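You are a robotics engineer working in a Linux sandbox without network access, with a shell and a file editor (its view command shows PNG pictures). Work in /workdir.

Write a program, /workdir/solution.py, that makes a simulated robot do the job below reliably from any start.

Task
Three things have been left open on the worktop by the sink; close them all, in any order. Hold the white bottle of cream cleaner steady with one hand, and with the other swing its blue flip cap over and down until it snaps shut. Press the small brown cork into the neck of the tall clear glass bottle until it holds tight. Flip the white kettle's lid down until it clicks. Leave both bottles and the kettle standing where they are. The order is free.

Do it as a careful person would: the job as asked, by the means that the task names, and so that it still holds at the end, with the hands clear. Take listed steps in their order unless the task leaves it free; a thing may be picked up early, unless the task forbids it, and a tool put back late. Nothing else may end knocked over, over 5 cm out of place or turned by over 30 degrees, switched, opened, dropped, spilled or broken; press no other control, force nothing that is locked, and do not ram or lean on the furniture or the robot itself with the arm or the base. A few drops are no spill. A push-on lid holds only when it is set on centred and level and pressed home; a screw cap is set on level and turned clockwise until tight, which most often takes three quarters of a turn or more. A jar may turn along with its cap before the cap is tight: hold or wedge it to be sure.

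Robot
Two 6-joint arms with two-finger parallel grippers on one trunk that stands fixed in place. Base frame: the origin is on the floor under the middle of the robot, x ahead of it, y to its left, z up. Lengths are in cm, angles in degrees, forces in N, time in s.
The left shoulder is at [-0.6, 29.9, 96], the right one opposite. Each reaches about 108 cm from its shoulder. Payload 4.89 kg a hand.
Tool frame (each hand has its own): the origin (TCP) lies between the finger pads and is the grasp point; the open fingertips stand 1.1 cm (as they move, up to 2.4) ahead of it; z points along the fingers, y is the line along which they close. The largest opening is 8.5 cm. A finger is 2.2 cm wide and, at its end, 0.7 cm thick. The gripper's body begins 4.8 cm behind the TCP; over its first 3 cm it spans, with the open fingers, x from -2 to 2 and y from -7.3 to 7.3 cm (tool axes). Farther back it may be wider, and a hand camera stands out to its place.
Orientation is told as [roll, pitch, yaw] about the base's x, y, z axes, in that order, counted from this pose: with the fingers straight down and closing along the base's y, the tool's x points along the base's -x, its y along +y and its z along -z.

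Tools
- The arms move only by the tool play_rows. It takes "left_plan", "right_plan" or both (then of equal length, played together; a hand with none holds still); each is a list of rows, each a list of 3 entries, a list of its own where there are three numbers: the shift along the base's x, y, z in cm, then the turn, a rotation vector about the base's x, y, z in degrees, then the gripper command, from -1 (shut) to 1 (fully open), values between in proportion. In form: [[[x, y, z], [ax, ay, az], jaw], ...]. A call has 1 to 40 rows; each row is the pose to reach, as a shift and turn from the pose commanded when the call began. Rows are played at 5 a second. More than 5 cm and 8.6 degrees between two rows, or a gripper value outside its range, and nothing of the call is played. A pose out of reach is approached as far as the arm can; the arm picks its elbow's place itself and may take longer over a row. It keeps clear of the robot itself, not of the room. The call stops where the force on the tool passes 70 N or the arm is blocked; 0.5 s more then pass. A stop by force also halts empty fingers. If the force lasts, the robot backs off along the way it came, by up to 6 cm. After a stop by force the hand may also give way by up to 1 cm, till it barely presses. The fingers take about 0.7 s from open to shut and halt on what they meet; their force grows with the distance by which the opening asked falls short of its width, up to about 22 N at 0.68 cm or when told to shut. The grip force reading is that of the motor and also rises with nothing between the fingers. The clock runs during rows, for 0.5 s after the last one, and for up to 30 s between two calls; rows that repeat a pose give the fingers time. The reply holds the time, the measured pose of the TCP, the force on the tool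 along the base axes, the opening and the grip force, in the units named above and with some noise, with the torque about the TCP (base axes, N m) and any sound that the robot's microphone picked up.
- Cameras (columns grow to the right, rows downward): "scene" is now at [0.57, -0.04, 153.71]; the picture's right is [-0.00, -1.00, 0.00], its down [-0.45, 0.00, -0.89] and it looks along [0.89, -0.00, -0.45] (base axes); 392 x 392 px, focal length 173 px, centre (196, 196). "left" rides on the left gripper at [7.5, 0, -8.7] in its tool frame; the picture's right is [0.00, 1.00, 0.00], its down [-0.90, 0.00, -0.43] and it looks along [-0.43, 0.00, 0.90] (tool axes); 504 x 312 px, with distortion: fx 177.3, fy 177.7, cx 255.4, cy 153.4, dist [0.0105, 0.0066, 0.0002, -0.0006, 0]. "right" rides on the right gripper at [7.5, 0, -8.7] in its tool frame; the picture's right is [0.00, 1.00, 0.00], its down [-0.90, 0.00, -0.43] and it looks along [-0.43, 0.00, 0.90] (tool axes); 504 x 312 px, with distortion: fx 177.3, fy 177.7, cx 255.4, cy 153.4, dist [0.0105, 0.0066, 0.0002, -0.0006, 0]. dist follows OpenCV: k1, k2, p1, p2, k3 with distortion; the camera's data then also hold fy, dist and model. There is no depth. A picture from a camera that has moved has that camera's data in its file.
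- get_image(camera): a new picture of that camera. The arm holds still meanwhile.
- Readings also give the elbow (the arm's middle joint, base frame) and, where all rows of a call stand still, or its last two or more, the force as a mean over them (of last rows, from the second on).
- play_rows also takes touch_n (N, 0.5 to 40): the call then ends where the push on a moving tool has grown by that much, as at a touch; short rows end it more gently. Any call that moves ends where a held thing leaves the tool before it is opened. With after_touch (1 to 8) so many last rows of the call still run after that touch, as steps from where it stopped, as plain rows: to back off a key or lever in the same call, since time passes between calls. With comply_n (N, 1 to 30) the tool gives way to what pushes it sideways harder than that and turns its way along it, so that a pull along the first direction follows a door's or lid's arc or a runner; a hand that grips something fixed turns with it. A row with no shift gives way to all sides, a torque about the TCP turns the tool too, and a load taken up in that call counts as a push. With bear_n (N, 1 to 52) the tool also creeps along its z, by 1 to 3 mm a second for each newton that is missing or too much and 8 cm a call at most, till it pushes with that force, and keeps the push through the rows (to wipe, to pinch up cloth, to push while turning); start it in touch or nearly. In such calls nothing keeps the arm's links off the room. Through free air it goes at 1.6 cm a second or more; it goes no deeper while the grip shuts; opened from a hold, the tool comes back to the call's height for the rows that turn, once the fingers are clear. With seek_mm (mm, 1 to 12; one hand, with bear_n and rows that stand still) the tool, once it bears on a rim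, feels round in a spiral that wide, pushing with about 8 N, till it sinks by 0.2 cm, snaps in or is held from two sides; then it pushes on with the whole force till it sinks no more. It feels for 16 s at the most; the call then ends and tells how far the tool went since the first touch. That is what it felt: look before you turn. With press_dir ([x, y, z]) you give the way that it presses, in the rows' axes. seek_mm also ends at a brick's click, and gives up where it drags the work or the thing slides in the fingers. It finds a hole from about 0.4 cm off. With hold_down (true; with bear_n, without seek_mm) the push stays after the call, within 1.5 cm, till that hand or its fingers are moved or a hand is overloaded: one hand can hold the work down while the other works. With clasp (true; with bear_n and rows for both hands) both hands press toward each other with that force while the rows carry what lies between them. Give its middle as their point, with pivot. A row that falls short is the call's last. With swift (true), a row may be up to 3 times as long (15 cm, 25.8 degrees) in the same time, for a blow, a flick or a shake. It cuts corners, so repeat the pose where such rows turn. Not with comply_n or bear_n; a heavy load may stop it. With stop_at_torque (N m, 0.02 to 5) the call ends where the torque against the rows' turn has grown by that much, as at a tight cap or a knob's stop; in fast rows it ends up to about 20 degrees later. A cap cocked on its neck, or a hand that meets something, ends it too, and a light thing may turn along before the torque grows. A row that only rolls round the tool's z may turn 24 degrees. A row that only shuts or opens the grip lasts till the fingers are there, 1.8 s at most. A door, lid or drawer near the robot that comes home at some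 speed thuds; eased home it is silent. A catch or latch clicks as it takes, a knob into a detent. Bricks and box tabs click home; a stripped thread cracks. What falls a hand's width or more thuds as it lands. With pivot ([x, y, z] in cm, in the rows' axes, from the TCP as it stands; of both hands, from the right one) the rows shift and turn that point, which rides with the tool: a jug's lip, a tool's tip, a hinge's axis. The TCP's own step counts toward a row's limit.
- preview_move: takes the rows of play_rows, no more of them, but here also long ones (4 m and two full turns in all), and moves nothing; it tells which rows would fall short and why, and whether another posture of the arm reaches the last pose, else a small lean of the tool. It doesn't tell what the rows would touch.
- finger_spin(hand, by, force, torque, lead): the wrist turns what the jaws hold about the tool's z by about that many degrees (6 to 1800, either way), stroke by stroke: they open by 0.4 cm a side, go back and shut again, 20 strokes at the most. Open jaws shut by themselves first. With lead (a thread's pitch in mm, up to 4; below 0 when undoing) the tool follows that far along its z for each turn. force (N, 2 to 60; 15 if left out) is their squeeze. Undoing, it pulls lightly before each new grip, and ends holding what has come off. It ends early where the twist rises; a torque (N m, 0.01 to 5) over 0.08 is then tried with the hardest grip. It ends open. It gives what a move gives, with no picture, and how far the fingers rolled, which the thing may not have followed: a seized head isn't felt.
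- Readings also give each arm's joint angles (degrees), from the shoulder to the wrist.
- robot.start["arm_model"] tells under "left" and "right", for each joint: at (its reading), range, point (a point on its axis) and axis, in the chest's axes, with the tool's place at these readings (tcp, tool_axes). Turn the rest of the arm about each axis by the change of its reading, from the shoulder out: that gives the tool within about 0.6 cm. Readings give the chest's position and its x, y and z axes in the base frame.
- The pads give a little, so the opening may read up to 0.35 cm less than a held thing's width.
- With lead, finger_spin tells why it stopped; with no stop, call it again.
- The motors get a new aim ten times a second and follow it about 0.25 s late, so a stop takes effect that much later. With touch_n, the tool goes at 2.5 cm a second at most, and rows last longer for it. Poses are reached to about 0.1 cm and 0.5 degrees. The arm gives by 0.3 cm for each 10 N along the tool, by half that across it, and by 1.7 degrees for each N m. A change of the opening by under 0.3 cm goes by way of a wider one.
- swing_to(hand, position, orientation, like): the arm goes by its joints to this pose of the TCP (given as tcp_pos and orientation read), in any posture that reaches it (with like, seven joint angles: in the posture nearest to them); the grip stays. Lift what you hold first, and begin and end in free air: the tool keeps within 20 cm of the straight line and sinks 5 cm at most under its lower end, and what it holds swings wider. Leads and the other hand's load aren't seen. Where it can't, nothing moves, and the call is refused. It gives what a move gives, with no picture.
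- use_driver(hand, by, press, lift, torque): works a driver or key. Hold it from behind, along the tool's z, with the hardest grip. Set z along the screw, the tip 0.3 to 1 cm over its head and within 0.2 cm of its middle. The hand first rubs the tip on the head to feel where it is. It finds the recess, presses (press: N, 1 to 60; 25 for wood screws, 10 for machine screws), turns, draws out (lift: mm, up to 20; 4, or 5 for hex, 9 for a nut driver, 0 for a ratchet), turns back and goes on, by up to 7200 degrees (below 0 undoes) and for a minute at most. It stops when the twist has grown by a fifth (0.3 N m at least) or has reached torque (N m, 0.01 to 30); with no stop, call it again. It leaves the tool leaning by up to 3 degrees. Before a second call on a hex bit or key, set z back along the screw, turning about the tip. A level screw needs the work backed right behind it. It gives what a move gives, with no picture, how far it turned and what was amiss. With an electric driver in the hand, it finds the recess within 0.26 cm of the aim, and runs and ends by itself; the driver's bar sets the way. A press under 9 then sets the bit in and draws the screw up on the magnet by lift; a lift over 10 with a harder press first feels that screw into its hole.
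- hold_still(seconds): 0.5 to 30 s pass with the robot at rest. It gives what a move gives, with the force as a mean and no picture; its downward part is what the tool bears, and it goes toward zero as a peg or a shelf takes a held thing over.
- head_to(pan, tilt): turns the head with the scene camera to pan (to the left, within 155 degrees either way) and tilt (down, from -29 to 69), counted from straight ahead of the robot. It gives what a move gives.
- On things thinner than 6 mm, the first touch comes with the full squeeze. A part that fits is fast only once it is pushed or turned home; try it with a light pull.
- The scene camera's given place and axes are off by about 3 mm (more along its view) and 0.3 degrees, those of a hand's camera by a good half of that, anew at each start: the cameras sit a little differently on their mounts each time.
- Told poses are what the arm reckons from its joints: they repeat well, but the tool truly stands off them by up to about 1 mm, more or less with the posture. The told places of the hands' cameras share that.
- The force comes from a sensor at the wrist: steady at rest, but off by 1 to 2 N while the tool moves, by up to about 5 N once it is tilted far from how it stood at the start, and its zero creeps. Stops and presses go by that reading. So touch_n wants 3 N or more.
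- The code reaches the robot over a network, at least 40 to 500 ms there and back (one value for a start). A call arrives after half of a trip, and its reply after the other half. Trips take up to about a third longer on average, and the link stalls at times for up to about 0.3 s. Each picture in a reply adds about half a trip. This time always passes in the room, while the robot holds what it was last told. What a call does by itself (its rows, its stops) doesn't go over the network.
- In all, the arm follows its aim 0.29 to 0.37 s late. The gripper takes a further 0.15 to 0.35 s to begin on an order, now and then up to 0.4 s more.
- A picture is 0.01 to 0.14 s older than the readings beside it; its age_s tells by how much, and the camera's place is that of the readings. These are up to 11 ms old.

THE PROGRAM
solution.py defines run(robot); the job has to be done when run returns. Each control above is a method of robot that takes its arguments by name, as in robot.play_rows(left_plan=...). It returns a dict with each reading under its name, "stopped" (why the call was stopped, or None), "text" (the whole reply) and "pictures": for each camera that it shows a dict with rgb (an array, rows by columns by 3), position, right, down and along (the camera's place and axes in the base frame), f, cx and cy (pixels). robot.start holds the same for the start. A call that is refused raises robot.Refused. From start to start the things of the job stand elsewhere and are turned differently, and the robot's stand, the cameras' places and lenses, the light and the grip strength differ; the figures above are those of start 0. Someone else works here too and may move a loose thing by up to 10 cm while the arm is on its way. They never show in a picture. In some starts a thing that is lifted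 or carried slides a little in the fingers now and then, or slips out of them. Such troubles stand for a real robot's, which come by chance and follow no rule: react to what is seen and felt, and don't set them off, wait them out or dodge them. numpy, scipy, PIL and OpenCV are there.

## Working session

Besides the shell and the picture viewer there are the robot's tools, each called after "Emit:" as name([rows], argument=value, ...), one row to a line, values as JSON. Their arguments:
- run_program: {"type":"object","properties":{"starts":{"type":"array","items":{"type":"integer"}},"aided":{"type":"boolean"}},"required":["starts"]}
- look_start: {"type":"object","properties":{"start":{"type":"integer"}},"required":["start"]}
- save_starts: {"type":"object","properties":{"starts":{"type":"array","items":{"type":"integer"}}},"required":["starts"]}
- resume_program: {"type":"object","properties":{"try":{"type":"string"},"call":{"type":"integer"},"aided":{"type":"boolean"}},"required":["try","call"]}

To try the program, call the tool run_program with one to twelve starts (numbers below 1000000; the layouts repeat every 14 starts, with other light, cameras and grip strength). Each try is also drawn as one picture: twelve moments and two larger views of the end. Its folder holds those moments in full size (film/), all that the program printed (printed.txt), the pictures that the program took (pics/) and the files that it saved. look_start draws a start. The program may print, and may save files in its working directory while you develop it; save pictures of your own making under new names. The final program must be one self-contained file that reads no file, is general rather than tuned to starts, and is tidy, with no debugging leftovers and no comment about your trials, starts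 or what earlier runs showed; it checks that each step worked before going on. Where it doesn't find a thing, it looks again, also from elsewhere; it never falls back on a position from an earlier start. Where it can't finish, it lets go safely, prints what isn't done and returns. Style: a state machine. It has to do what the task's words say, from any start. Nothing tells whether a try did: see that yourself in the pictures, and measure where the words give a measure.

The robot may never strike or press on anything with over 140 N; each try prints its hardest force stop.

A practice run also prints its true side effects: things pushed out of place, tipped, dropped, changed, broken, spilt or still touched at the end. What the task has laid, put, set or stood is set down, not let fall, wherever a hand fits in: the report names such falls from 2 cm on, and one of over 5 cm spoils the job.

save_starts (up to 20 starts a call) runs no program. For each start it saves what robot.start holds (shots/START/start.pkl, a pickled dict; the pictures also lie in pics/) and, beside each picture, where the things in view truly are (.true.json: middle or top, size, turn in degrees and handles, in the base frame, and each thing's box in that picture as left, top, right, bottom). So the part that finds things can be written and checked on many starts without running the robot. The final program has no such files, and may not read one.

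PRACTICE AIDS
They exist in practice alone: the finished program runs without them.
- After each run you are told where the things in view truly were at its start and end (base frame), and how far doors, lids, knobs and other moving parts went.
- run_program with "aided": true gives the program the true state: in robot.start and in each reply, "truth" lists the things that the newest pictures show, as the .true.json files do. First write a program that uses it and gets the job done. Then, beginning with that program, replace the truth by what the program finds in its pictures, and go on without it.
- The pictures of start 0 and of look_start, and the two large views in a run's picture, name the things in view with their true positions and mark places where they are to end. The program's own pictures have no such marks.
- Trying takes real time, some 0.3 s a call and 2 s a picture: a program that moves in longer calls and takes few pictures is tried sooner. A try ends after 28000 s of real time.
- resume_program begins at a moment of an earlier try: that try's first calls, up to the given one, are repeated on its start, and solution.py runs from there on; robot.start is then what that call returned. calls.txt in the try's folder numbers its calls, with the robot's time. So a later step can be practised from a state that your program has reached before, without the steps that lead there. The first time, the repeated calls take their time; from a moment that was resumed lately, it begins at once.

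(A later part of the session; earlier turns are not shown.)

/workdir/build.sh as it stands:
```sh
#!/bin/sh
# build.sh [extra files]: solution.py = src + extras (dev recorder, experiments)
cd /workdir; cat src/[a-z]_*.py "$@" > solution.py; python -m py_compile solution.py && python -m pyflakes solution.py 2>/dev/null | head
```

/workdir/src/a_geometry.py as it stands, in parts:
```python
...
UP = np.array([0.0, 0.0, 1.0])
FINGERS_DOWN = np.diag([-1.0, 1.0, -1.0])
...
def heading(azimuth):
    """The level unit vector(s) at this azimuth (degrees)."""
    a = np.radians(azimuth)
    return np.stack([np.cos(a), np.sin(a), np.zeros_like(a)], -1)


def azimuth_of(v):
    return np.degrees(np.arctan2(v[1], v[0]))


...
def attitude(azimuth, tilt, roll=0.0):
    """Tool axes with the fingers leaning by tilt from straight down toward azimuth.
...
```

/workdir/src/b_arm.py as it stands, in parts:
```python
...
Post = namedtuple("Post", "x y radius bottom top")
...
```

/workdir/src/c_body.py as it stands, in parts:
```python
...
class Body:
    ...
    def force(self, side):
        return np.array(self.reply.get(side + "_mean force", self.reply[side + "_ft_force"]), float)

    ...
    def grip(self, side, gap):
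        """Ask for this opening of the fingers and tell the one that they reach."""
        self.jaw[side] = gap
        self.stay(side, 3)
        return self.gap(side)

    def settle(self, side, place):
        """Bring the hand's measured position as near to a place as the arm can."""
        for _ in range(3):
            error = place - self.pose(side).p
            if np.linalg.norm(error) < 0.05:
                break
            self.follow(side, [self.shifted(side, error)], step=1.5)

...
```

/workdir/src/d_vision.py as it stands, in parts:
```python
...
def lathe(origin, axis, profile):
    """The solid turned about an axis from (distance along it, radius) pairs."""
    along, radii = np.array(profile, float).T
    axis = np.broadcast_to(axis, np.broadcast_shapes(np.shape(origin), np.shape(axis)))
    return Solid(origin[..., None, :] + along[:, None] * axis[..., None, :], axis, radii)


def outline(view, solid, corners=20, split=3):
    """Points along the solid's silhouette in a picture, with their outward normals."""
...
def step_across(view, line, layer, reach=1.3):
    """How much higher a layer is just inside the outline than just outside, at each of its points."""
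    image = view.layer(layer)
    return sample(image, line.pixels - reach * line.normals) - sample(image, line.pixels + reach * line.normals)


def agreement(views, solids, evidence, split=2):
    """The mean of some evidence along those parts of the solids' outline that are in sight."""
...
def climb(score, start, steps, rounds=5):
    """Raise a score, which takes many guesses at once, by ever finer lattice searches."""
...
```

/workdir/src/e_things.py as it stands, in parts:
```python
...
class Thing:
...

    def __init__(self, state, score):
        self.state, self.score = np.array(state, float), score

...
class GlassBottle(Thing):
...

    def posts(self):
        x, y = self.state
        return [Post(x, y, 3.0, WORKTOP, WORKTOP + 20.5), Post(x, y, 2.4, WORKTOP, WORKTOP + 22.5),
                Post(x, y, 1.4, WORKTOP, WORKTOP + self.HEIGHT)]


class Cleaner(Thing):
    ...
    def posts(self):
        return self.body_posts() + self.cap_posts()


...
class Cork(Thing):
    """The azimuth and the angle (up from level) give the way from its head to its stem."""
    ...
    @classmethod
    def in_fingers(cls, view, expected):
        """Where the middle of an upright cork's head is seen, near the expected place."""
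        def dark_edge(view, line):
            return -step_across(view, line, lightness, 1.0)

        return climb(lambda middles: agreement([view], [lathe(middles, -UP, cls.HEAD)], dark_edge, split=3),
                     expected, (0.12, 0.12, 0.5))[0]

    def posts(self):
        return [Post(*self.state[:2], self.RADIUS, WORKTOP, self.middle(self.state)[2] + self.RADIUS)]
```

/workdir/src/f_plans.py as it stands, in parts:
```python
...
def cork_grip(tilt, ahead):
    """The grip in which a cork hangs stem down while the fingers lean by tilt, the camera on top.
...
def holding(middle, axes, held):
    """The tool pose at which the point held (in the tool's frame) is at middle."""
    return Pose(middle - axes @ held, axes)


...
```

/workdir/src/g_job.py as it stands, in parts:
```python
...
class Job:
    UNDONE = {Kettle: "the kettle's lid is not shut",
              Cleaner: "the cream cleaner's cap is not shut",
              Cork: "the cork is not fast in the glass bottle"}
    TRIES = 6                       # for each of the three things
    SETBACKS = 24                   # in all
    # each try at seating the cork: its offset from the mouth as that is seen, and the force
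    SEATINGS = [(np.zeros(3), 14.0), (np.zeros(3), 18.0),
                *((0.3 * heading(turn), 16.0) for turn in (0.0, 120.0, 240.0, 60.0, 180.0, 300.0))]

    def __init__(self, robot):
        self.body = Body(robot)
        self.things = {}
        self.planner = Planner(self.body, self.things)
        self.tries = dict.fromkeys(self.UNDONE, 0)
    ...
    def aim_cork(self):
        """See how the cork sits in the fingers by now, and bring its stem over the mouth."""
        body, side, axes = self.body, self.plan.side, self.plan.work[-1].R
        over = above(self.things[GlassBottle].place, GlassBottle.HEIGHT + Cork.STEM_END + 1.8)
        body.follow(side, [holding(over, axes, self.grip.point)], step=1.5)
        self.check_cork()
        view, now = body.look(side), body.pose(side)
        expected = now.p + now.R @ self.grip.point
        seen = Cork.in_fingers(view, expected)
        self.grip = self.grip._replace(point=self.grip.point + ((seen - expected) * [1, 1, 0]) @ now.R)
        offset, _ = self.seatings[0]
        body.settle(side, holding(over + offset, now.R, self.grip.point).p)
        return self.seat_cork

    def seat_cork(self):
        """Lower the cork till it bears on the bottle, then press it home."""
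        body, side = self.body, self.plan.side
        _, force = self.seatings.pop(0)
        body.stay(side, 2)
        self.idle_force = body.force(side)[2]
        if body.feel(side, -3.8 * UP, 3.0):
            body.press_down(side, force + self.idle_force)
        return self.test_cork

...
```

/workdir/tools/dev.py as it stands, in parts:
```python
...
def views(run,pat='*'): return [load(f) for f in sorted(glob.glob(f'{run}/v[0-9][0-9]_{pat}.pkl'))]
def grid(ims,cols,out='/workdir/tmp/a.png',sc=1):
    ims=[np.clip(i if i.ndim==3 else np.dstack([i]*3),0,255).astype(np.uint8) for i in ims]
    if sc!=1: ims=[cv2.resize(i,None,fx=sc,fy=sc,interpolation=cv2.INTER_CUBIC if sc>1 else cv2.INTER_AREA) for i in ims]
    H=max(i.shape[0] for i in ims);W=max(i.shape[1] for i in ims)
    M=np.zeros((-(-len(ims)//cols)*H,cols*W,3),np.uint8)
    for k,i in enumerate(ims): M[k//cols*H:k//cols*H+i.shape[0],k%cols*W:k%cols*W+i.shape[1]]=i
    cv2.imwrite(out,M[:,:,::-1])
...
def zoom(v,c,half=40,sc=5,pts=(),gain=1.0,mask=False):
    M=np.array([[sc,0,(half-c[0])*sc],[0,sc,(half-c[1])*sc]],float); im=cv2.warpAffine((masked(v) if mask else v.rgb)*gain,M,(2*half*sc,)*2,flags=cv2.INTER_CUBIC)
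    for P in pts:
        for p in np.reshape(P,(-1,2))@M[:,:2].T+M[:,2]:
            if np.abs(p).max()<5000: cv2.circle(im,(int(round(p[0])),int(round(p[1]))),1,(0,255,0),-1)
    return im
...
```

View /workdir/tmp/a.png

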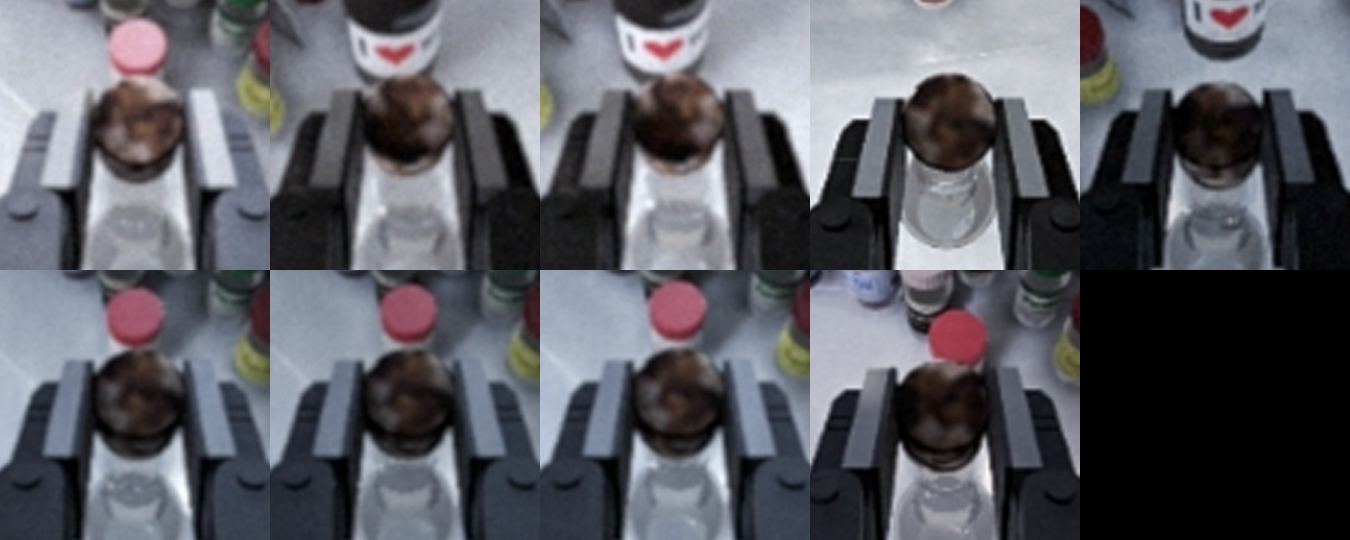

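```bash
cd /workdir && cat > tmp/q.py <<'E'
exec(open('tools/dev.py').read())
np.set_printoptions(precision=2,suppress=True,linewidth=200)
ims=[]
for r in sorted(glob.glob('runs/022_start*'))+sorted(glob.glob('runs/01[89]_start*')):
    for v in views(r,'aim_cork'):
        rp=v.rec['reply']; s=v.rec['cam']
        R=Rotation.from_euler('xyz',rp[s+'_orientation'],degrees=True).as_matrix()@FINGERS_DOWN; p=np.array(rp[s+'_tcp_pos'])
        tilt=round(np.degrees(np.arccos(-R[2,2]))); az=azimuth_of(R[:,2])
        g=cork_grip(tilt,2.2*np.cos(np.radians(tilt))-0.85 if '022' in r else 0.3)
        e=p+R@g.point; seen=Cork.in_fingers(v,e); o=v.origin
        pr=o+(seen-o)*(e[2]-o[2])/(seen[2]-o[2])
        B=np.array([heading(az),heading(az+90),UP])
        print(r[5:],tilt,'obl %.0f'%np.degrees(np.arctan2((e-o)@heading(az),(o-e)[2])),B@(seen-e),B@(pr-e))
        if '022' in r: ims.append(zoom(v,(255,182),half=36,sc=4,gain=1.5,pts=[outline(v,lathe(e,-UP,Cork.HEAD),split=1).pixels]))
grid(ims,5)
E
python tmp/q.py
```

```text
022_start10 54 obl 19 [ 0.47 -0.07 -1.  ] [ 0.12 -0.07  0.  ]
022_start22 54 obl 19 [ 0.51 -0.03 -1.25] [ 0.08 -0.03  0.  ]
022_start22 54 obl 19 [ 0.56 -0.11 -1.19] [ 0.14 -0.11  0.  ]
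022_start22 54 obl 19 [ 0.5  -0.15 -1.  ] [ 0.15 -0.14  0.  ]
022_start24 54 obl 19 [ 0.09  0.12 -0.78] [-0.16  0.12  0.  ]
022_start8 54 obl 18 [ 0.87  0.04 -1.88] [0.21 0.03 0.  ]
022_start8 54 obl 19 [ 0.34 -0.13 -0.41] [ 0.19 -0.12  0.  ]
022_start8 54 obl 19 [ 0.73 -0.43 -0.59] [ 0.5  -0.41  0.  ]
022_start9 45 obl 11 [ 0.48 -0.18 -1.44] [ 0.18 -0.17  0.  ]
018_start101 36 obl -1 [0.05 0.11 0.09] [0.05 0.12 0.  ]
019_start104 36 obl -1 [-0.02 -0.1  -0.75] [-0.01 -0.1   0.  ]
019_start106 36 obl -1 [ 0.06 -0.07 -1.22] [ 0.07 -0.06  0.  ]
019_start107 36 obl -1 [ 0.08 -0.05 -1.16] [ 0.09 -0.04  0.  ]
019_start108 36 obl -1 [-0.05  0.04 -0.16] [-0.05  0.04  0.  ]
019_start109 36 obl -0 [ 0.06 -0.03 -1.66] [ 0.06 -0.02  0.  ]
019_start110 36 obl -1 [ 0.06  0.2  -0.59] [0.07 0.19 0.  ]
019_start111 36 obl -1 [-0.01  0.05 -1.78] [0.01 0.05 0.  ]
019_start112 36 obl -1 [-0.03  0.17 -0.22] [-0.03  0.16  0.  ]
019_start113 36 obl -1 [-0.02  0.16 -0.25] [-0.02  0.16  0.  ]
```

View /workdir/tmp/a.png

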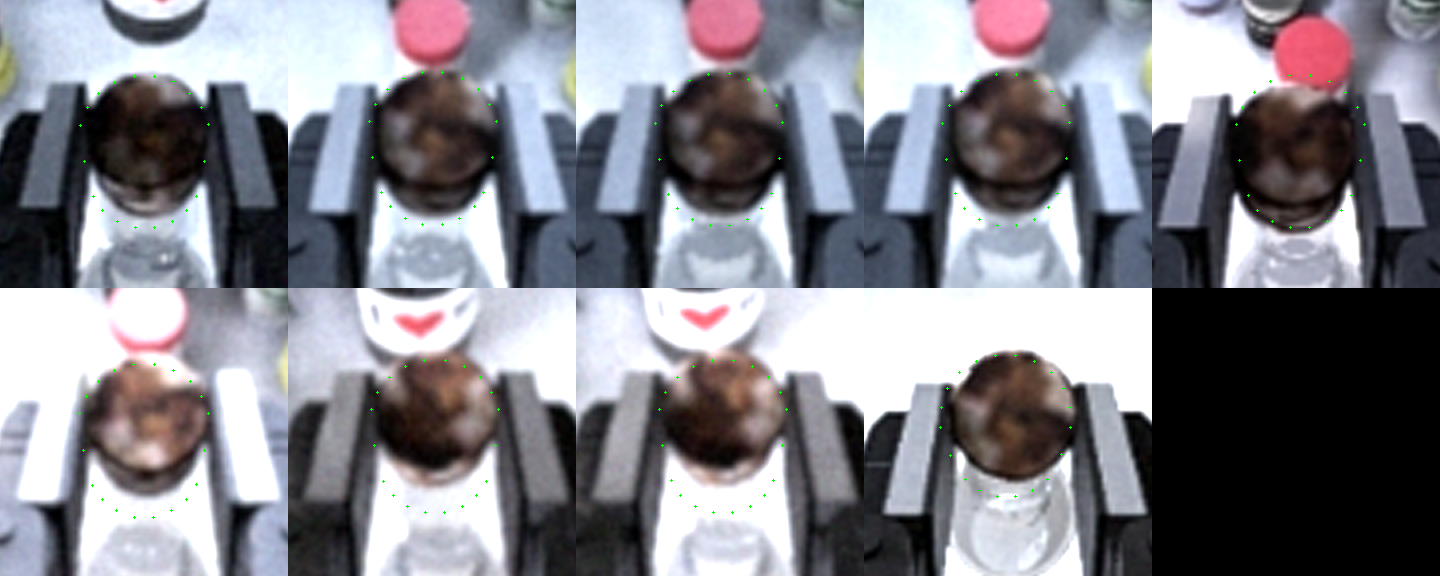

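```bash
cd /workdir && python - <<'E'
p='src/e_things.py'; s=open(p).read()
old=s[s.index("    def in_fingers"):s.index("    def posts(self):\n        return [Post(*self.state[:2], self.RADIUS")]
new='''    def in_fingers(cls, view, expected):
        """Where the middle of an upright cork's head is seen, at the height at which it is expected."""
        def dark_edge(view, line):
            return -step_across(view, line, lightness, 1.0)

        middle = climb(lambda middles: agreement([view], [lathe(middles, -UP, cls.HEAD)], dark_edge, split=3),
                       expected, (0.12, 0.12, 0.5))[0]
        ray = middle - view.origin
        return view.origin + ray * (expected[2] - view.origin[2]) / ray[2]

'''
open(p,'w').write(s.replace(old,new))
p='src/g_job.py'; s=open(p).read()
old=s[s.index("    # each try at seating"):s.index("    def __init__")]
new='''    # Each try at seating the cork: how far ahead of and beside the mouth the hand aims, and the force.
    # The cork can pivot between the pads, so its stem is more often off along the hand than across it.
    SEATINGS = [(0.0, 0.0, 14.0), (0.0, 0.0, 18.0), (-0.35, 0.0, 16.0), (0.35, 0.0, 16.0),
                (0.0, 0.25, 16.0), (0.0, -0.25, 16.0), (-0.7, 0.0, 16.0), (0.7, 0.0, 16.0)]

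'''
s=s.replace(old,new)
old=s[s.index("        seen = Cork.in_fingers"):s.index("        return self.seat_cork")]
new='''        point = self.grip.point + (Cork.in_fingers(view, expected) - expected) @ now.R
        point[1] = np.clip(point[1], -0.2, 0.2)
        self.grip = self.grip._replace(point=point)
        ahead, aside, _ = self.seatings[0]
        offset = ahead * np.cross(UP, axes[:, 1]) + aside * axes[:, 1]
        body.settle(side, holding(over + offset, now.R, point).p)
'''
s=s.replace(old,new).replace("_, force = self.seatings.pop(0)","force = self.seatings.pop(0)[2]")
open(p,'w').write(s)
E
python - <<'E'
exec(open('/workdir/tools/dev.py').read())
a=attitude(0,36,180); print(np.cross(UP,a[:,1]))
E
sed -i "s/^MODES=.*/MODES=['inv']/" exp/lie.py; ./build.sh exp/rec.py exp/lie.py
```

```text
[ 1.00000000e+00  9.90760073e-17 -0.00000000e+00]
```

Emit:
run_program(starts=[8,10,22,24], aided=true)

```text
start 8: the program ran to its end; ended at 310 s after 129 calls; force stops 0; side effects: none; picture: runs/023_start8/film.png
truly, at the start (base frame, cm): cream cleaner middle [48.3, -12.7, 100.3], turned -89.0 degrees; cream cleaner flip lid middle [52.2, -12.6, 111.4], turned to 150.0 degrees (shut 0.0, open 150.0); tall glass bottle middle [70.1, 17.7, 107.5], turned -118.0 degrees; kettle lid middle [63.8, -38.7, 121.4], turned to 81.9 degrees (shut 0.0, open 82.0)
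truly, at the end (base frame, cm): cream cleaner middle [48.3, -12.7, 100.3], turned -89.0 degrees; cream cleaner flip lid middle [52.2, -12.6, 111.4], turned to 150.0 degrees (shut 0.0, open 150.0); tall glass bottle middle [70.0, 17.8, 107.5], turned -118.0 degrees; kettle lid middle [63.8, -38.7, 121.4], turned to 81.9 degrees (shut 0.0, open 82.0)
truly, parts that move: cream cleaner flip lid turns from 0 (shut) to 150 (open) degrees: 150 at the start, 150 to 150 on the way, 150 at the end; kettle lid turns from 0 (shut) to 82 (open) degrees: 81.9 at the start, 81.9 to 81.9 on the way, 81.9 at the end
made inv [57.11 34.84 78.77 90.  ]

start 10: the program ran to its end; ended at 295 s after 129 calls; force stops 0; side effects: none; picture: runs/023_start10/film.png
truly, at the start (base frame, cm): cream cleaner middle [59.1, -13.3, 100.3], turned 169.0 degrees; cream cleaner flip lid middle [58.3, -17.2, 111.4], turned to 150.0 degrees (shut 0.0, open 150.0); tall glass bottle middle [66.2, 17.4, 107.5], turned 173.0 degrees; kettle lid middle [58.8, -43.7, 121.4], turned to 81.9 degrees (shut 0.0, open 82.0)
truly, at the end (base frame, cm): cream cleaner middle [59.1, -13.3, 100.3], turned 169.0 degrees; cream cleaner flip lid middle [58.3, -17.2, 111.4], turned to 150.0 degrees (shut 0.0, open 150.0); tall glass bottle middle [66.0, 17.5, 107.5], turned 173.0 degrees; kettle lid middle [58.8, -43.7, 121.4], turned to 81.9 degrees (shut 0.0, open 82.0)
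truly, parts that move: cream cleaner flip lid turns from 0 (shut) to 150 (open) degrees: 150 at the start, 150 to 150 on the way, 150 at the end; kettle lid turns from 0 (shut) to 82 (open) degrees: 81.9 at the start, 81.9 to 81.9 on the way, 81.9 at the end
solution.py:1663: RuntimeWarning: invalid value encountered in arccos
  tip=tip_ahead(2.28); t=np.arccos(-A[2,2]); mid=Cork.middle(cork.state); m2=Cork.middle(new.state)
made inv [52.13 29.73 67.28 90.  ]

start 22: the program ran to its end; ended at 302 s after 125 calls; force stops 0; side effects: none; picture: runs/023_start22/film.png
truly, at the start (base frame, cm): cream cleaner middle [48.3, -12.7, 100.3], turned -89.0 degrees; cream cleaner flip lid middle [52.2, -12.6, 111.4], turned to 150.0 degrees (shut 0.0, open 150.0); tall glass bottle middle [70.1, 17.7, 107.5], turned -118.0 degrees; kettle lid middle [63.8, -38.7, 121.4], turned to 81.9 degrees (shut 0.0, open 82.0)
truly, at the end (base frame, cm): cream cleaner middle [48.3, -12.7, 100.3], turned -89.0 degrees; cream cleaner flip lid middle [52.2, -12.6, 111.4], turned to 150.0 degrees (shut 0.0, open 150.0); tall glass bottle middle [69.9, 17.5, 107.5], turned -118.0 degrees; kettle lid middle [63.8, -38.7, 121.4], turned to 81.9 degrees (shut 0.0, open 82.0)
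truly, parts that move: cream cleaner flip lid turns from 0 (shut) to 150 (open) degrees: 150 at the start, 150 to 150 on the way, 150 at the end; kettle lid turns from 0 (shut) to 82 (open) degrees: 81.9 at the start, 81.9 to 81.9 on the way, 81.9 at the end
made inv [57.09 34.75 71.52 90.  ]

start 24: the program ran to its end; ended at 273 s after 126 calls; force stops 0; side effects: none; picture: runs/023_start24/film.png
truly, at the start (base frame, cm): cream cleaner middle [59.1, -13.3, 100.3], turned 169.0 degrees; cream cleaner flip lid middle [58.3, -17.2, 111.4], turned to 150.0 degrees (shut 0.0, open 150.0); tall glass bottle middle [66.2, 17.4, 107.5], turned 173.0 degrees; kettle lid middle [58.8, -43.7, 121.4], turned to 81.9 degrees (shut 0.0, open 82.0)
truly, at the end (base frame, cm): cream cleaner middle [59.1, -13.3, 100.3], turned 169.0 degrees; cream cleaner flip lid middle [58.3, -17.2, 111.4], turned to 150.0 degrees (shut 0.0, open 150.0); tall glass bottle middle [66.4, 17.1, 107.5], turned 173.0 degrees; kettle lid middle [58.8, -43.7, 121.4], turned to 81.9 degrees (shut 0.0, open 82.0)
truly, parts that move: cream cleaner flip lid turns from 0 (shut) to 150 (open) degrees: 150 at the start, 150 to 150 on the way, 150 at the end; kettle lid turns from 0 (shut) to 82 (open) degrees: 81.9 at the start, 81.9 to 81.9 on the way, 81.9 at the end
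made inv [52.   30.01 62.62 90.  ]
```

```bash
cd /workdir && for s in 8 10 22 24; do echo == $s; grep -E "in_fingers|examine|seat_cork.*(touch|bear)|thud|pop|plan the cork|release_cork . n3" runs/023_start$s/log.txt | cut -c1-150; done
```

```text
== 8
   examine [56.98 34.92  0.   90.  ] [0.4, 0.58, 0.78]
   plan the cork l c1.5 az-128 t45 r180 [ 0.    0.   34.18]
   examine [ 56.63  34.82 232.5    0.  ] [0.25, 0.72, 0.36]
   in_fingers [0.39 0.03 0.  ]
 290.0 seat_cork l n19 {'touch_n': 3.0} [68.36, 17.15, 128.51] err [-0.05 -0.01  1.48] F [0.9 0.7 1.2] gap 2.28 35.8  stopped in row 15 (left hand): t
 292.4 seat_cork l n7 {'bear_n': 13.4} [68.21, 17.1, 128.34] err [-0.15 -0.05 -0.17] F [ 0.79  0.13 10.81] gap 2.28 35.9 snap 
 302.6 release_cork l n3  [68.45, 17.14, 128.38] err [0. 0. 0.] F [ 0.49  0.94 -0.73] gap 5.04 0.1  
== 10
   examine [51.92 29.61  0.   90.  ] [0.39, 0.57, 0.76]
   plan the cork l c1.5 az-135 t45 r180 [ 0.    0.   34.18]
   examine [ 51.69  29.36 223.12   0.  ] [0.26, 0.75, 0.39]
   in_fingers [ 0.05 -0.05  0.  ]
 275.8 seat_cork l n19 {'touch_n': 3.0} [64.69, 16.93, 128.11] err [-0.12 -0.01  1.11] F [-1.3  0.   2.5] gap 2.28 26.0  stopped in row 16 (left hand)
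 278.1 seat_cork l n7 {'bear_n': 15.5} [64.61, 16.96, 127.96] err [-0.08  0.03 -0.15] F [-0.88 -0.61 12.54] gap 2.28 26.1 snap 
 287.4 release_cork l n3  [64.77, 16.96, 128.01] err [ 0.01  0.04 -0.05] F [-0.75 -0.03  1.91] gap 4.96 0.0  
== 22
   examine [56.9  34.66  0.   90.  ] [0.41, 0.59, 0.8]
   plan the cork l c1.5 az52 t45 r180 [ 0.    0.   34.18]
   examine [56.79 34.79 46.25  0.  ] [0.25, 0.73, 0.44]
   in_fingers [-0.07 -0.17  0.  ]
 283.4 seat_cork l n19 {'touch_n': 3.0} [69.4, 19.14, 128.06] err [-0.14 -0.    1.16] F [ 0.  -2.2  1.8] gap 2.26 35.8  stopped in row 16 (left hand):
 285.8 seat_cork l n7 {'bear_n': 14.4} [69.28, 19.17, 127.88] err [-0.12  0.03 -0.18] F [ 0.19 -1.92 11.93] gap 2.26 36.1 snap 
 295.6 release_cork l n3  [69.46, 19.14, 127.92] err [-0.03  0.01  0.12] F [ 0.41 -2.02  0.52] gap 5.03 0.1  
 297.1 release_cork l n3  [69.43, 19.15, 130.91] err [-0.06  0.02  0.11] F [ 0.1 -2.4  0.2] gap 5.03 0.1  
== 24
   examine [51.96 29.88  0.   90.  ] [0.49, 0.59, 0.89]
   plan the cork l c1.5 az45 t45 r180 [ 0.    0.   34.18]
   examine [52.15 30.08 50.62  0.  ] [0.36, 0.8, 0.43]
   in_fingers [ 0.12 -0.04  0.  ]
 258.1 seat_cork l n19 {'touch_n': 3.0} [65.36, 18.99, 128.28] err [-0.14  0.06  1.42] F [-1.7 -0.9  0.9] gap 2.28 35.3  stopped in row 15 (left hand)
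 260.2 seat_cork l n7 {'bear_n': 12.4} [65.3, 19.04, 128.13] err [-0.06  0.05 -0.15] F [-2.53  0.59 10.64] gap 2.28 36.0 snap 
 267.1 release_cork l n3  [65.42, 18.94, 128.15] err [ 0.04 -0.04  0.03] F [-2.18 -0.43 -1.09] gap 5.04 0.0  
```

```bash
cd /workdir && ./build.sh exp/rec.py
```

```text
(no output)
```

Emit:
run_program(starts=[114,115,116,117,118,119,120,121,122,123,124,125])

```text
start 114: the program ran to its end; ended at 143 s after 68 calls; force stops 0; side effects: none; picture: runs/024_start114/film.png
truly, at the start (base frame, cm): cream cleaner middle [64.0, -10.0, 100.3], turned -42.0 degrees; cream cleaner flip lid middle [66.6, -7.1, 111.4], turned to 150.0 degrees (shut 0.0, open 150.0); tall glass bottle middle [61.2, 23.1, 107.5], turned 52.0 degrees; kettle lid middle [68.8, -43.7, 121.4], turned to 81.9 degrees (shut 0.0, open 82.0)
truly, at the end (base frame, cm): cream cleaner middle [63.8, -10.3, 100.3], turned -43.0 degrees; cream cleaner flip lid middle [63.8, -10.3, 111.0], turned to -0.0 degrees (shut 0.0, open 150.0); tall glass bottle middle [61.0, 23.0, 107.5], turned 51.0 degrees; kettle lid middle [72.5, -39.0, 114.3], turned to -0.0 degrees (shut 0.0, open 82.0); tall bottle's cork middle [61.0, 23.0, 125.4], turned -99.0 degrees
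truly, parts that move: cream cleaner flip lid turns from 0 (shut) to 150 (open) degrees: 150 at the start, -0 to 150 on the way, -0 at the end; kettle lid turns from 0 (shut) to 82 (open) degrees: 81.9 at the start, -0 to 81.9 on the way, -0 at the end; kettle switch turns from 0 (shut) to 14 (open) degrees: -0 at the start, -0 to -0 on the way, -0 at the end; toaster lever slides from 0 (shut) to 58 (open) mm: -0 at the start, -0 to -0 on the way, -0 at the end; toaster cancel button slides from 0 (shut) to 4 (open) mm: -0 at the start, -0 to -0 on the way, -0 at the end; browning dial turns from 0 (shut) to 270 (open) degrees: 0 at the start, 0 to 0 on the way, 0 at the end

start 115: the program ran to its end; ended at 160 s after 70 calls; force stops 0; side effects: none; picture: runs/024_start115/film.png
truly, at the start (base frame, cm): cream cleaner middle [53.3, 2.2, 100.3], turned -93.0 degrees; cream cleaner flip lid middle [57.2, 2.0, 111.4], turned to 150.0 degrees (shut 0.0, open 150.0); tall glass bottle middle [69.3, 40.0, 107.5], turned -100.0 degrees; kettle lid middle [63.8, -38.7, 121.4], turned to 81.9 degrees (shut 0.0, open 82.0)
truly, at the end (base frame, cm): cream cleaner middle [53.3, 2.2, 100.3], turned -93.0 degrees; cream cleaner flip lid middle [53.3, 2.2, 111.0], turned to -0.0 degrees (shut 0.0, open 150.0); tall glass bottle middle [69.3, 40.1, 107.5], turned -100.0 degrees; kettle lid middle [67.5, -34.0, 114.3], turned to -0.0 degrees (shut 0.0, open 82.0); tall bottle's cork middle [69.3, 40.1, 125.4], turned -85.0 degrees
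truly, parts that move: cream cleaner flip lid turns from 0 (shut) to 150 (open) degrees: 150 at the start, -0 to 150 on the way, -0 at the end; kettle lid turns from 0 (shut) to 82 (open) degrees: 81.9 at the start, -0 to 81.9 on the way, -0 at the end; kettle switch turns from 0 (shut) to 14 (open) degrees: -0 at the start, -0 to -0 on the way, -0 at the end; toaster lever slides from 0 (shut) to 58 (open) mm: -0 at the start, -0 to -0 on the way, -0 at the end; browning dial turns from 0 (shut) to 270 (open) degrees: 0 at the start, 0 to 0 on the way, 0 at the end; toaster cancel button slides from 0 (shut) to 4 (open) mm: -0 at the start, -0 to -0 on the way, -0 at the end

start 116: the program ran to its end; ended at 143 s after 65 calls; force stops 0; side effects: none; picture: runs/024_start116/film.png
truly, at the start (base frame, cm): cream cleaner middle [49.1, -6.8, 100.3], turned 71.0 degrees; cream cleaner flip lid middle [45.4, -5.5, 111.4], turned to 150.0 degrees (shut 0.0, open 150.0); tall glass bottle middle [63.4, 30.2, 107.5], turned 2.0 degrees; kettle lid middle [63.8, -38.7, 121.4], turned to 81.9 degrees (shut 0.0, open 82.0)
truly, at the end (base frame, cm): cream cleaner middle [49.1, -6.8, 100.3], turned 71.0 degrees; cream cleaner flip lid middle [49.1, -6.8, 111.0], turned to -0.0 degrees (shut 0.0, open 150.0); tall glass bottle middle [63.5, 30.3, 107.5], turned 2.0 degrees; kettle lid middle [67.5, -34.0, 114.3], turned to -0.0 degrees (shut 0.0, open 82.0); tall bottle's cork middle [63.5, 30.3, 125.4], turned -94.0 degrees
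truly, parts that move: cream cleaner flip lid turns from 0 (shut) to 150 (open) degrees: 150 at the start, -0 to 150 on the way, -0 at the end; kettle lid turns from 0 (shut) to 82 (open) degrees: 81.9 at the start, -0 to 81.9 on the way, -0 at the end; kettle switch turns from 0 (shut) to 14 (open) degrees: -0 at the start, -0 to -0 on the way, -0 at the end; toaster lever slides from 0 (shut) to 58 (open) mm: -0 at the start, -0 to -0 on the way, -0 at the end; browning dial turns from 0 (shut) to 270 (open) degrees: 0 at the start, 0 to 0 on the way, 0 at the end; toaster cancel button slides from 0 (shut) to 4 (open) mm: -0 at the start, -0 to -0 on the way, -0 at the end

start 117: the program ran to its end; ended at 140 s after 70 calls; force stops 0; side effects: none; picture: runs/024_start117/film.png
truly, at the start (base frame, cm): cream cleaner middle [52.9, 23.0, 100.3], turned 85.0 degrees; cream cleaner flip lid middle [49.0, 23.3, 111.4], turned to 150.0 degrees (shut 0.0, open 150.0); tall glass bottle middle [69.5, 42.8, 107.5], turned -140.0 degrees; kettle lid middle [68.8, -33.7, 121.4], turned to 81.9 degrees (shut 0.0, open 82.0)
truly, at the end (base frame, cm): cream cleaner middle [52.7, 23.0, 100.3], turned 86.0 degrees; cream cleaner flip lid middle [52.8, 23.0, 111.0], turned to -0.0 degrees (shut 0.0, open 150.0); tall glass bottle middle [69.5, 42.8, 107.5], turned -140.0 degrees; kettle lid middle [72.5, -29.0, 114.3], turned to -0.0 degrees (shut 0.0, open 82.0); tall bottle's cork middle [69.5, 42.8, 125.4], turned -86.0 degrees
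truly, parts that move: cream cleaner flip lid turns from 0 (shut) to 150 (open) degrees: 150 at the start, -0 to 150 on the way, -0 at the end; kettle lid turns from 0 (shut) to 82 (open) degrees: 81.9 at the start, -0 to 81.9 on the way, -0 at the end; kettle switch turns from 0 (shut) to 14 (open) degrees: -0 at the start, -0 to -0 on the way, -0 at the end; toaster lever slides from 0 (shut) to 58 (open) mm: -0 at the start, -0 to -0 on the way, -0 at the end; browning dial turns from 0 (shut) to 270 (open) degrees: 0 at the start, 0 to 0 on the way, 0 at the end; toaster cancel button slides from 0 (shut) to 4 (open) mm: -0 at the start, -0 to -0 on the way, -0 at the end

start 118: the program ran to its end; ended at 141 s after 66 calls; force stops 0; side effects: none; picture: runs/024_start118/film.png
truly, at the start (base frame, cm): cream cleaner middle [50.7, 4.0, 100.3], turned -116.0 degrees; cream cleaner flip lid middle [54.2, 2.2, 111.4], turned to 150.0 degrees (shut 0.0, open 150.0); tall glass bottle middle [61.4, -0.8, 107.5], turned 105.0 degrees; kettle lid middle [63.8, -43.7, 121.4], turned to 81.9 degrees (shut 0.0, open 82.0)
truly, at the end (base frame, cm): cream cleaner middle [50.5, 4.0, 100.3], turned -117.0 degrees; cream cleaner flip lid middle [50.5, 4.0, 111.0], turned to -0.0 degrees (shut 0.0, open 150.0); tall glass bottle middle [61.5, -0.7, 107.5], turned 105.0 degrees; kettle lid middle [67.5, -39.0, 114.3], turned to -0.0 degrees (shut 0.0, open 82.0)
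truly, parts that move: cream cleaner flip lid turns from 0 (shut) to 150 (open) degrees: 150 at the start, -0 to 150 on the way, -0 at the end; kettle lid turns from 0 (shut) to 82 (open) degrees: 81.9 at the start, -0 to 81.9 on the way, -0 at the end; kettle switch turns from 0 (shut) to 14 (open) degrees: -0 at the start, -0 to -0 on the way, -0 at the end; toaster lever slides from 0 (shut) to 58 (open) mm: -0 at the start, -0 to -0 on the way, -0 at the end; browning dial turns from 0 (shut) to 270 (open) degrees: 0 at the start, 0 to 0 on the way, 0 at the end; toaster cancel button slides from 0 (shut) to 4 (open) mm: -0 at the start, -0 to -0 on the way, -0 at the end

start 119: the program ran to its end; ended at 138 s after 69 calls; force stops 0; side effects: none; picture: runs/024_start119/film.png
truly, at the start (base frame, cm): cream cleaner middle [60.5, 23.7, 100.3], turned -47.0 degrees; cream cleaner flip lid middle [63.4, 26.4, 111.4], turned to 150.0 degrees (shut 0.0, open 150.0); tall glass bottle middle [69.4, 12.6, 107.5], turned -116.0 degrees; kettle lid middle [63.8, -38.7, 121.4], turned to 81.9 degrees (shut 0.0, open 82.0)
truly, at the end (base frame, cm): cream cleaner middle [60.5, 23.6, 100.3], turned -48.0 degrees; cream cleaner flip lid middle [60.4, 23.6, 111.0], turned to -0.0 degrees (shut 0.0, open 150.0); tall glass bottle middle [69.2, 12.5, 107.5], turned -117.0 degrees; kettle lid middle [67.5, -34.0, 114.3], turned to -0.0 degrees (shut 0.0, open 82.0)
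truly, parts that move: cream cleaner flip lid turns from 0 (shut) to 150 (open) degrees: 150 at the start, -0 to 150 on the way, -0 at the end; kettle lid turns from 0 (shut) to 82 (open) degrees: 81.9 at the start, -0 to 81.9 on the way, -0 at the end; kettle switch turns from 0 (shut) to 14 (open) degrees: -0 at the start, -0 to -0 on the way, -0 at the end; toaster lever slides from 0 (shut) to 58 (open) mm: -0 at the start, -0 to -0 on the way, -0 at the end; browning dial turns from 0 (shut) to 270 (open) degrees: 0 at the start, 0 to 0 on the way, 0 at the end; toaster cancel button slides from 0 (shut) to 4 (open) mm: -0 at the start, -0 to -0 on the way, -0 at the end

start 120: the program ran to its end; ended at 132 s after 66 calls; force stops 0; side effects: none; picture: runs/024_start120/film.png
truly, at the start (base frame, cm): cream cleaner middle [48.3, -12.7, 100.3], turned -89.0 degrees; cream cleaner flip lid middle [52.2, -12.6, 111.4], turned to 150.0 degrees (shut 0.0, open 150.0); tall glass bottle middle [70.1, 17.7, 107.5], turned -118.0 degrees; kettle lid middle [63.8, -38.7, 121.4], turned to 81.9 degrees (shut 0.0, open 82.0)
truly, at the end (base frame, cm): cream cleaner middle [48.3, -12.7, 100.3], turned -89.0 degrees; cream cleaner flip lid middle [48.3, -12.7, 111.0], turned to -0.0 degrees (shut 0.0, open 150.0); tall glass bottle middle [70.1, 17.7, 107.5], turned -118.0 degrees; kettle lid middle [67.5, -34.0, 114.3], turned to -0.0 degrees (shut 0.0, open 82.0)
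truly, parts that move: cream cleaner flip lid turns from 0 (shut) to 150 (open) degrees: 150 at the start, -0 to 150 on the way, -0 at the end; kettle lid turns from 0 (shut) to 82 (open) degrees: 81.9 at the start, -0 to 81.9 on the way, -0 at the end; kettle switch turns from 0 (shut) to 14 (open) degrees: -0 at the start, -0 to -0 on the way, -0 at the end; toaster lever slides from 0 (shut) to 58 (open) mm: -0 at the start, -0 to -0 on the way, -0 at the end; browning dial turns from 0 (shut) to 270 (open) degrees: 0 at the start, 0 to 0 on the way, 0 at the end; toaster cancel button slides from 0 (shut) to 4 (open) mm: -0 at the start, -0 to -0 on the way, -0 at the end

start 121: the program ran to its end; ended at 146 s after 68 calls; force stops 0; side effects: none; picture: runs/024_start121/film.png
truly, at the start (base frame, cm): cream cleaner middle [72.3, -10.6, 100.3], turned -159.0 degrees; cream cleaner flip lid middle [73.7, -14.3, 111.4], turned to 150.0 degrees (shut 0.0, open 150.0); tall glass bottle middle [72.1, 39.0, 107.5], turned -43.0 degrees; kettle lid middle [68.8, -33.7, 121.4], turned to 81.9 degrees (shut 0.0, open 82.0)
truly, at the end (base frame, cm): cream cleaner middle [72.3, -10.6, 100.3], turned -159.0 degrees; cream cleaner flip lid middle [72.3, -10.5, 111.0], turned to -0.0 degrees (shut 0.0, open 150.0); tall glass bottle middle [72.2, 39.1, 107.5], turned -42.0 degrees; kettle lid middle [72.5, -29.0, 114.3], turned to -0.0 degrees (shut 0.0, open 82.0); tall bottle's cork middle [72.2, 39.1, 125.4], turned -89.0 degrees
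truly, parts that move: cream cleaner flip lid turns from 0 (shut) to 150 (open) degrees: 150 at the start, -0 to 150 on the way, -0 at the end; kettle lid turns from 0 (shut) to 82 (open) degrees: 81.9 at the start, -0 to 81.9 on the way, -0 at the end; kettle switch turns from 0 (shut) to 14 (open) degrees: -0 at the start, -0 to -0 on the way, -0 at the end; toaster lever slides from 0 (shut) to 58 (open) mm: -0 at the start, -0 to -0 on the way, -0 at the end; browning dial turns from 0 (shut) to 270 (open) degrees: 0 at the start, 0 to 0 on the way, 0 at the end; toaster cancel button slides from 0 (shut) to 4 (open) mm: -0 at the start, -0 to -0 on the way, -0 at the end

start 122: the program ran to its end; ended at 141 s after 69 calls; force stops 0; side effects: none; picture: runs/024_start122/film.png
truly, at the start (base frame, cm): cream cleaner middle [59.1, -13.3, 100.3], turned 169.0 degrees; cream cleaner flip lid middle [58.3, -17.2, 111.4], turned to 150.0 degrees (shut 0.0, open 150.0); tall glass bottle middle [66.2, 17.4, 107.5], turned 173.0 degrees; kettle lid middle [58.8, -43.7, 121.4], turned to 81.9 degrees (shut 0.0, open 82.0)
truly, at the end (base frame, cm): cream cleaner middle [59.1, -13.3, 100.3], turned 169.0 degrees; cream cleaner flip lid middle [59.1, -13.3, 111.0], turned to -0.0 degrees (shut 0.0, open 150.0); tall glass bottle middle [66.7, 17.5, 107.5], turned 174.0 degrees; kettle lid middle [62.5, -39.0, 114.3], turned to -0.0 degrees (shut 0.0, open 82.0)
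truly, parts that move: cream cleaner flip lid turns from 0 (shut) to 150 (open) degrees: 150 at the start, -0 to 150 on the way, -0 at the end; kettle lid turns from 0 (shut) to 82 (open) degrees: 81.9 at the start, -0 to 81.9 on the way, -0 at the end; kettle switch turns from 0 (shut) to 14 (open) degrees: -0 at the start, -0 to -0 on the way, -0 at the end; toaster lever slides from 0 (shut) to 58 (open) mm: -0 at the start, -0 to -0 on the way, -0 at the end; browning dial turns from 0 (shut) to 270 (open) degrees: 0 at the start, 0 to 0 on the way, 0 at the end; toaster cancel button slides from 0 (shut) to 4 (open) mm: -0 at the start, -0 to -0 on the way, -0 at the end

start 123: the program ran to its end; ended at 136 s after 66 calls; force stops 0; side effects: none; picture: runs/024_start123/film.png
truly, at the start (base frame, cm): cream cleaner middle [67.7, -1.4, 100.3], turned -174.0 degrees; cream cleaner flip lid middle [68.1, -5.3, 111.4], turned to 150.0 degrees (shut 0.0, open 150.0); tall glass bottle middle [49.5, 9.4, 107.5], turned 169.0 degrees; kettle lid middle [63.8, -38.7, 121.4], turned to 81.9 degrees (shut 0.0, open 82.0)
truly, at the end (base frame, cm): cream cleaner middle [67.7, -1.4, 100.3], turned -174.0 degrees; cream cleaner flip lid middle [67.7, -1.4, 111.0], turned to -0.0 degrees (shut 0.0, open 150.0); tall glass bottle middle [49.4, 9.4, 107.5], turned 168.0 degrees; kettle lid middle [67.5, -34.0, 114.3], turned to -0.0 degrees (shut 0.0, open 82.0)
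truly, parts that move: cream cleaner flip lid turns from 0 (shut) to 150 (open) degrees: 150 at the start, -0 to 150 on the way, -0 at the end; kettle lid turns from 0 (shut) to 82 (open) degrees: 81.9 at the start, -0 to 81.9 on the way, -0 at the end; kettle switch turns from 0 (shut) to 14 (open) degrees: -0 at the start, -0 to -0 on the way, -0 at the end; toaster lever slides from 0 (shut) to 58 (open) mm: -0 at the start, -0 to -0 on the way, -0 at the end; browning dial turns from 0 (shut) to 270 (open) degrees: 0 at the start, 0 to 0 on the way, 0 at the end; toaster cancel button slides from 0 (shut) to 4 (open) mm: -0 at the start, -0 to -0 on the way, -0 at the end

start 124: the program ran to its end; ended at 140 s after 66 calls; force stops 0; side effects: none; picture: runs/024_start124/film.png
truly, at the start (base frame, cm): cream cleaner middle [58.4, 7.0, 100.3], turned -178.0 degrees; cream cleaner flip lid middle [58.5, 3.0, 111.4], turned to 150.0 degrees (shut 0.0, open 150.0); tall glass bottle middle [47.4, 32.5, 107.5], turned 19.0 degrees; kettle lid middle [63.8, -38.7, 121.4], turned to 81.9 degrees (shut 0.0, open 82.0)
truly, at the end (base frame, cm): cream cleaner middle [58.4, 6.9, 100.3], turned -178.0 degrees; cream cleaner flip lid middle [58.4, 7.0, 111.0], turned to -0.0 degrees (shut 0.0, open 150.0); tall glass bottle middle [47.4, 32.6, 107.5], turned 19.0 degrees; kettle lid middle [67.5, -34.0, 114.3], turned to -0.0 degrees (shut 0.0, open 82.0); tall bottle's cork middle [47.6, 32.6, 125.5], turned -55.0 degrees
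truly, parts that move: cream cleaner flip lid turns from 0 (shut) to 150 (open) degrees: 150 at the start, -0 to 150 on the way, -0 at the end; kettle lid turns from 0 (shut) to 82 (open) degrees: 81.9 at the start, -0 to 81.9 on the way, -0 at the end; kettle switch turns from 0 (shut) to 14 (open) degrees: -0 at the start, -0 to -0 on the way, -0 at the end; toaster lever slides from 0 (shut) to 58 (open) mm: -0 at the start, -0 to -0 on the way, -0 at the end; browning dial turns from 0 (shut) to 270 (open) degrees: 0 at the start, 0 to 0 on the way, 0 at the end; toaster cancel button slides from 0 (shut) to 4 (open) mm: -0 at the start, -0 to -0 on the way, -0 at the end

start 125: the program ran to its end; ended at 154 s after 71 calls; force stops 0; side effects: none; picture: runs/024_start125/film.png
truly, at the start (base frame, cm): cream cleaner middle [64.9, 1.8, 100.3], turned -50.0 degrees; cream cleaner flip lid middle [67.9, 4.3, 111.4], turned to 150.0 degrees (shut 0.0, open 150.0); tall glass bottle middle [61.3, 18.4, 107.5], turned 101.0 degrees; kettle lid middle [68.8, -33.7, 121.4], turned to 81.9 degrees (shut 0.0, open 82.0)
truly, at the end (base frame, cm): cream cleaner middle [64.9, 1.8, 100.3], turned -50.0 degrees; cream cleaner flip lid middle [64.8, 1.7, 111.0], turned to -0.0 degrees (shut 0.0, open 150.0); tall glass bottle middle [61.6, 18.6, 107.5], turned 101.0 degrees; kettle lid middle [72.5, -29.0, 114.3], turned to -0.0 degrees (shut 0.0, open 82.0)
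truly, parts that move: cream cleaner flip lid turns from 0 (shut) to 150 (open) degrees: 150 at the start, -0 to 150 on the way, -0 at the end; kettle lid turns from 0 (shut) to 82 (open) degrees: 81.9 at the start, -0 to 81.9 on the way, -0 at the end; kettle switch turns from 0 (shut) to 14 (open) degrees: -0 at the start, -0 to -0 on the way, -0 at the end; toaster lever slides from 0 (shut) to 58 (open) mm: -0 at the start, -0 to -0 on the way, -0 at the end; browning dial turns from 0 (shut) to 270 (open) degrees: 0 at the start, 0 to 0 on the way, 0 at the end; toaster cancel button slides from 0 (shut) to 4 (open) mm: -0 at the start, -0 to -0 on the way, -0 at the end
```

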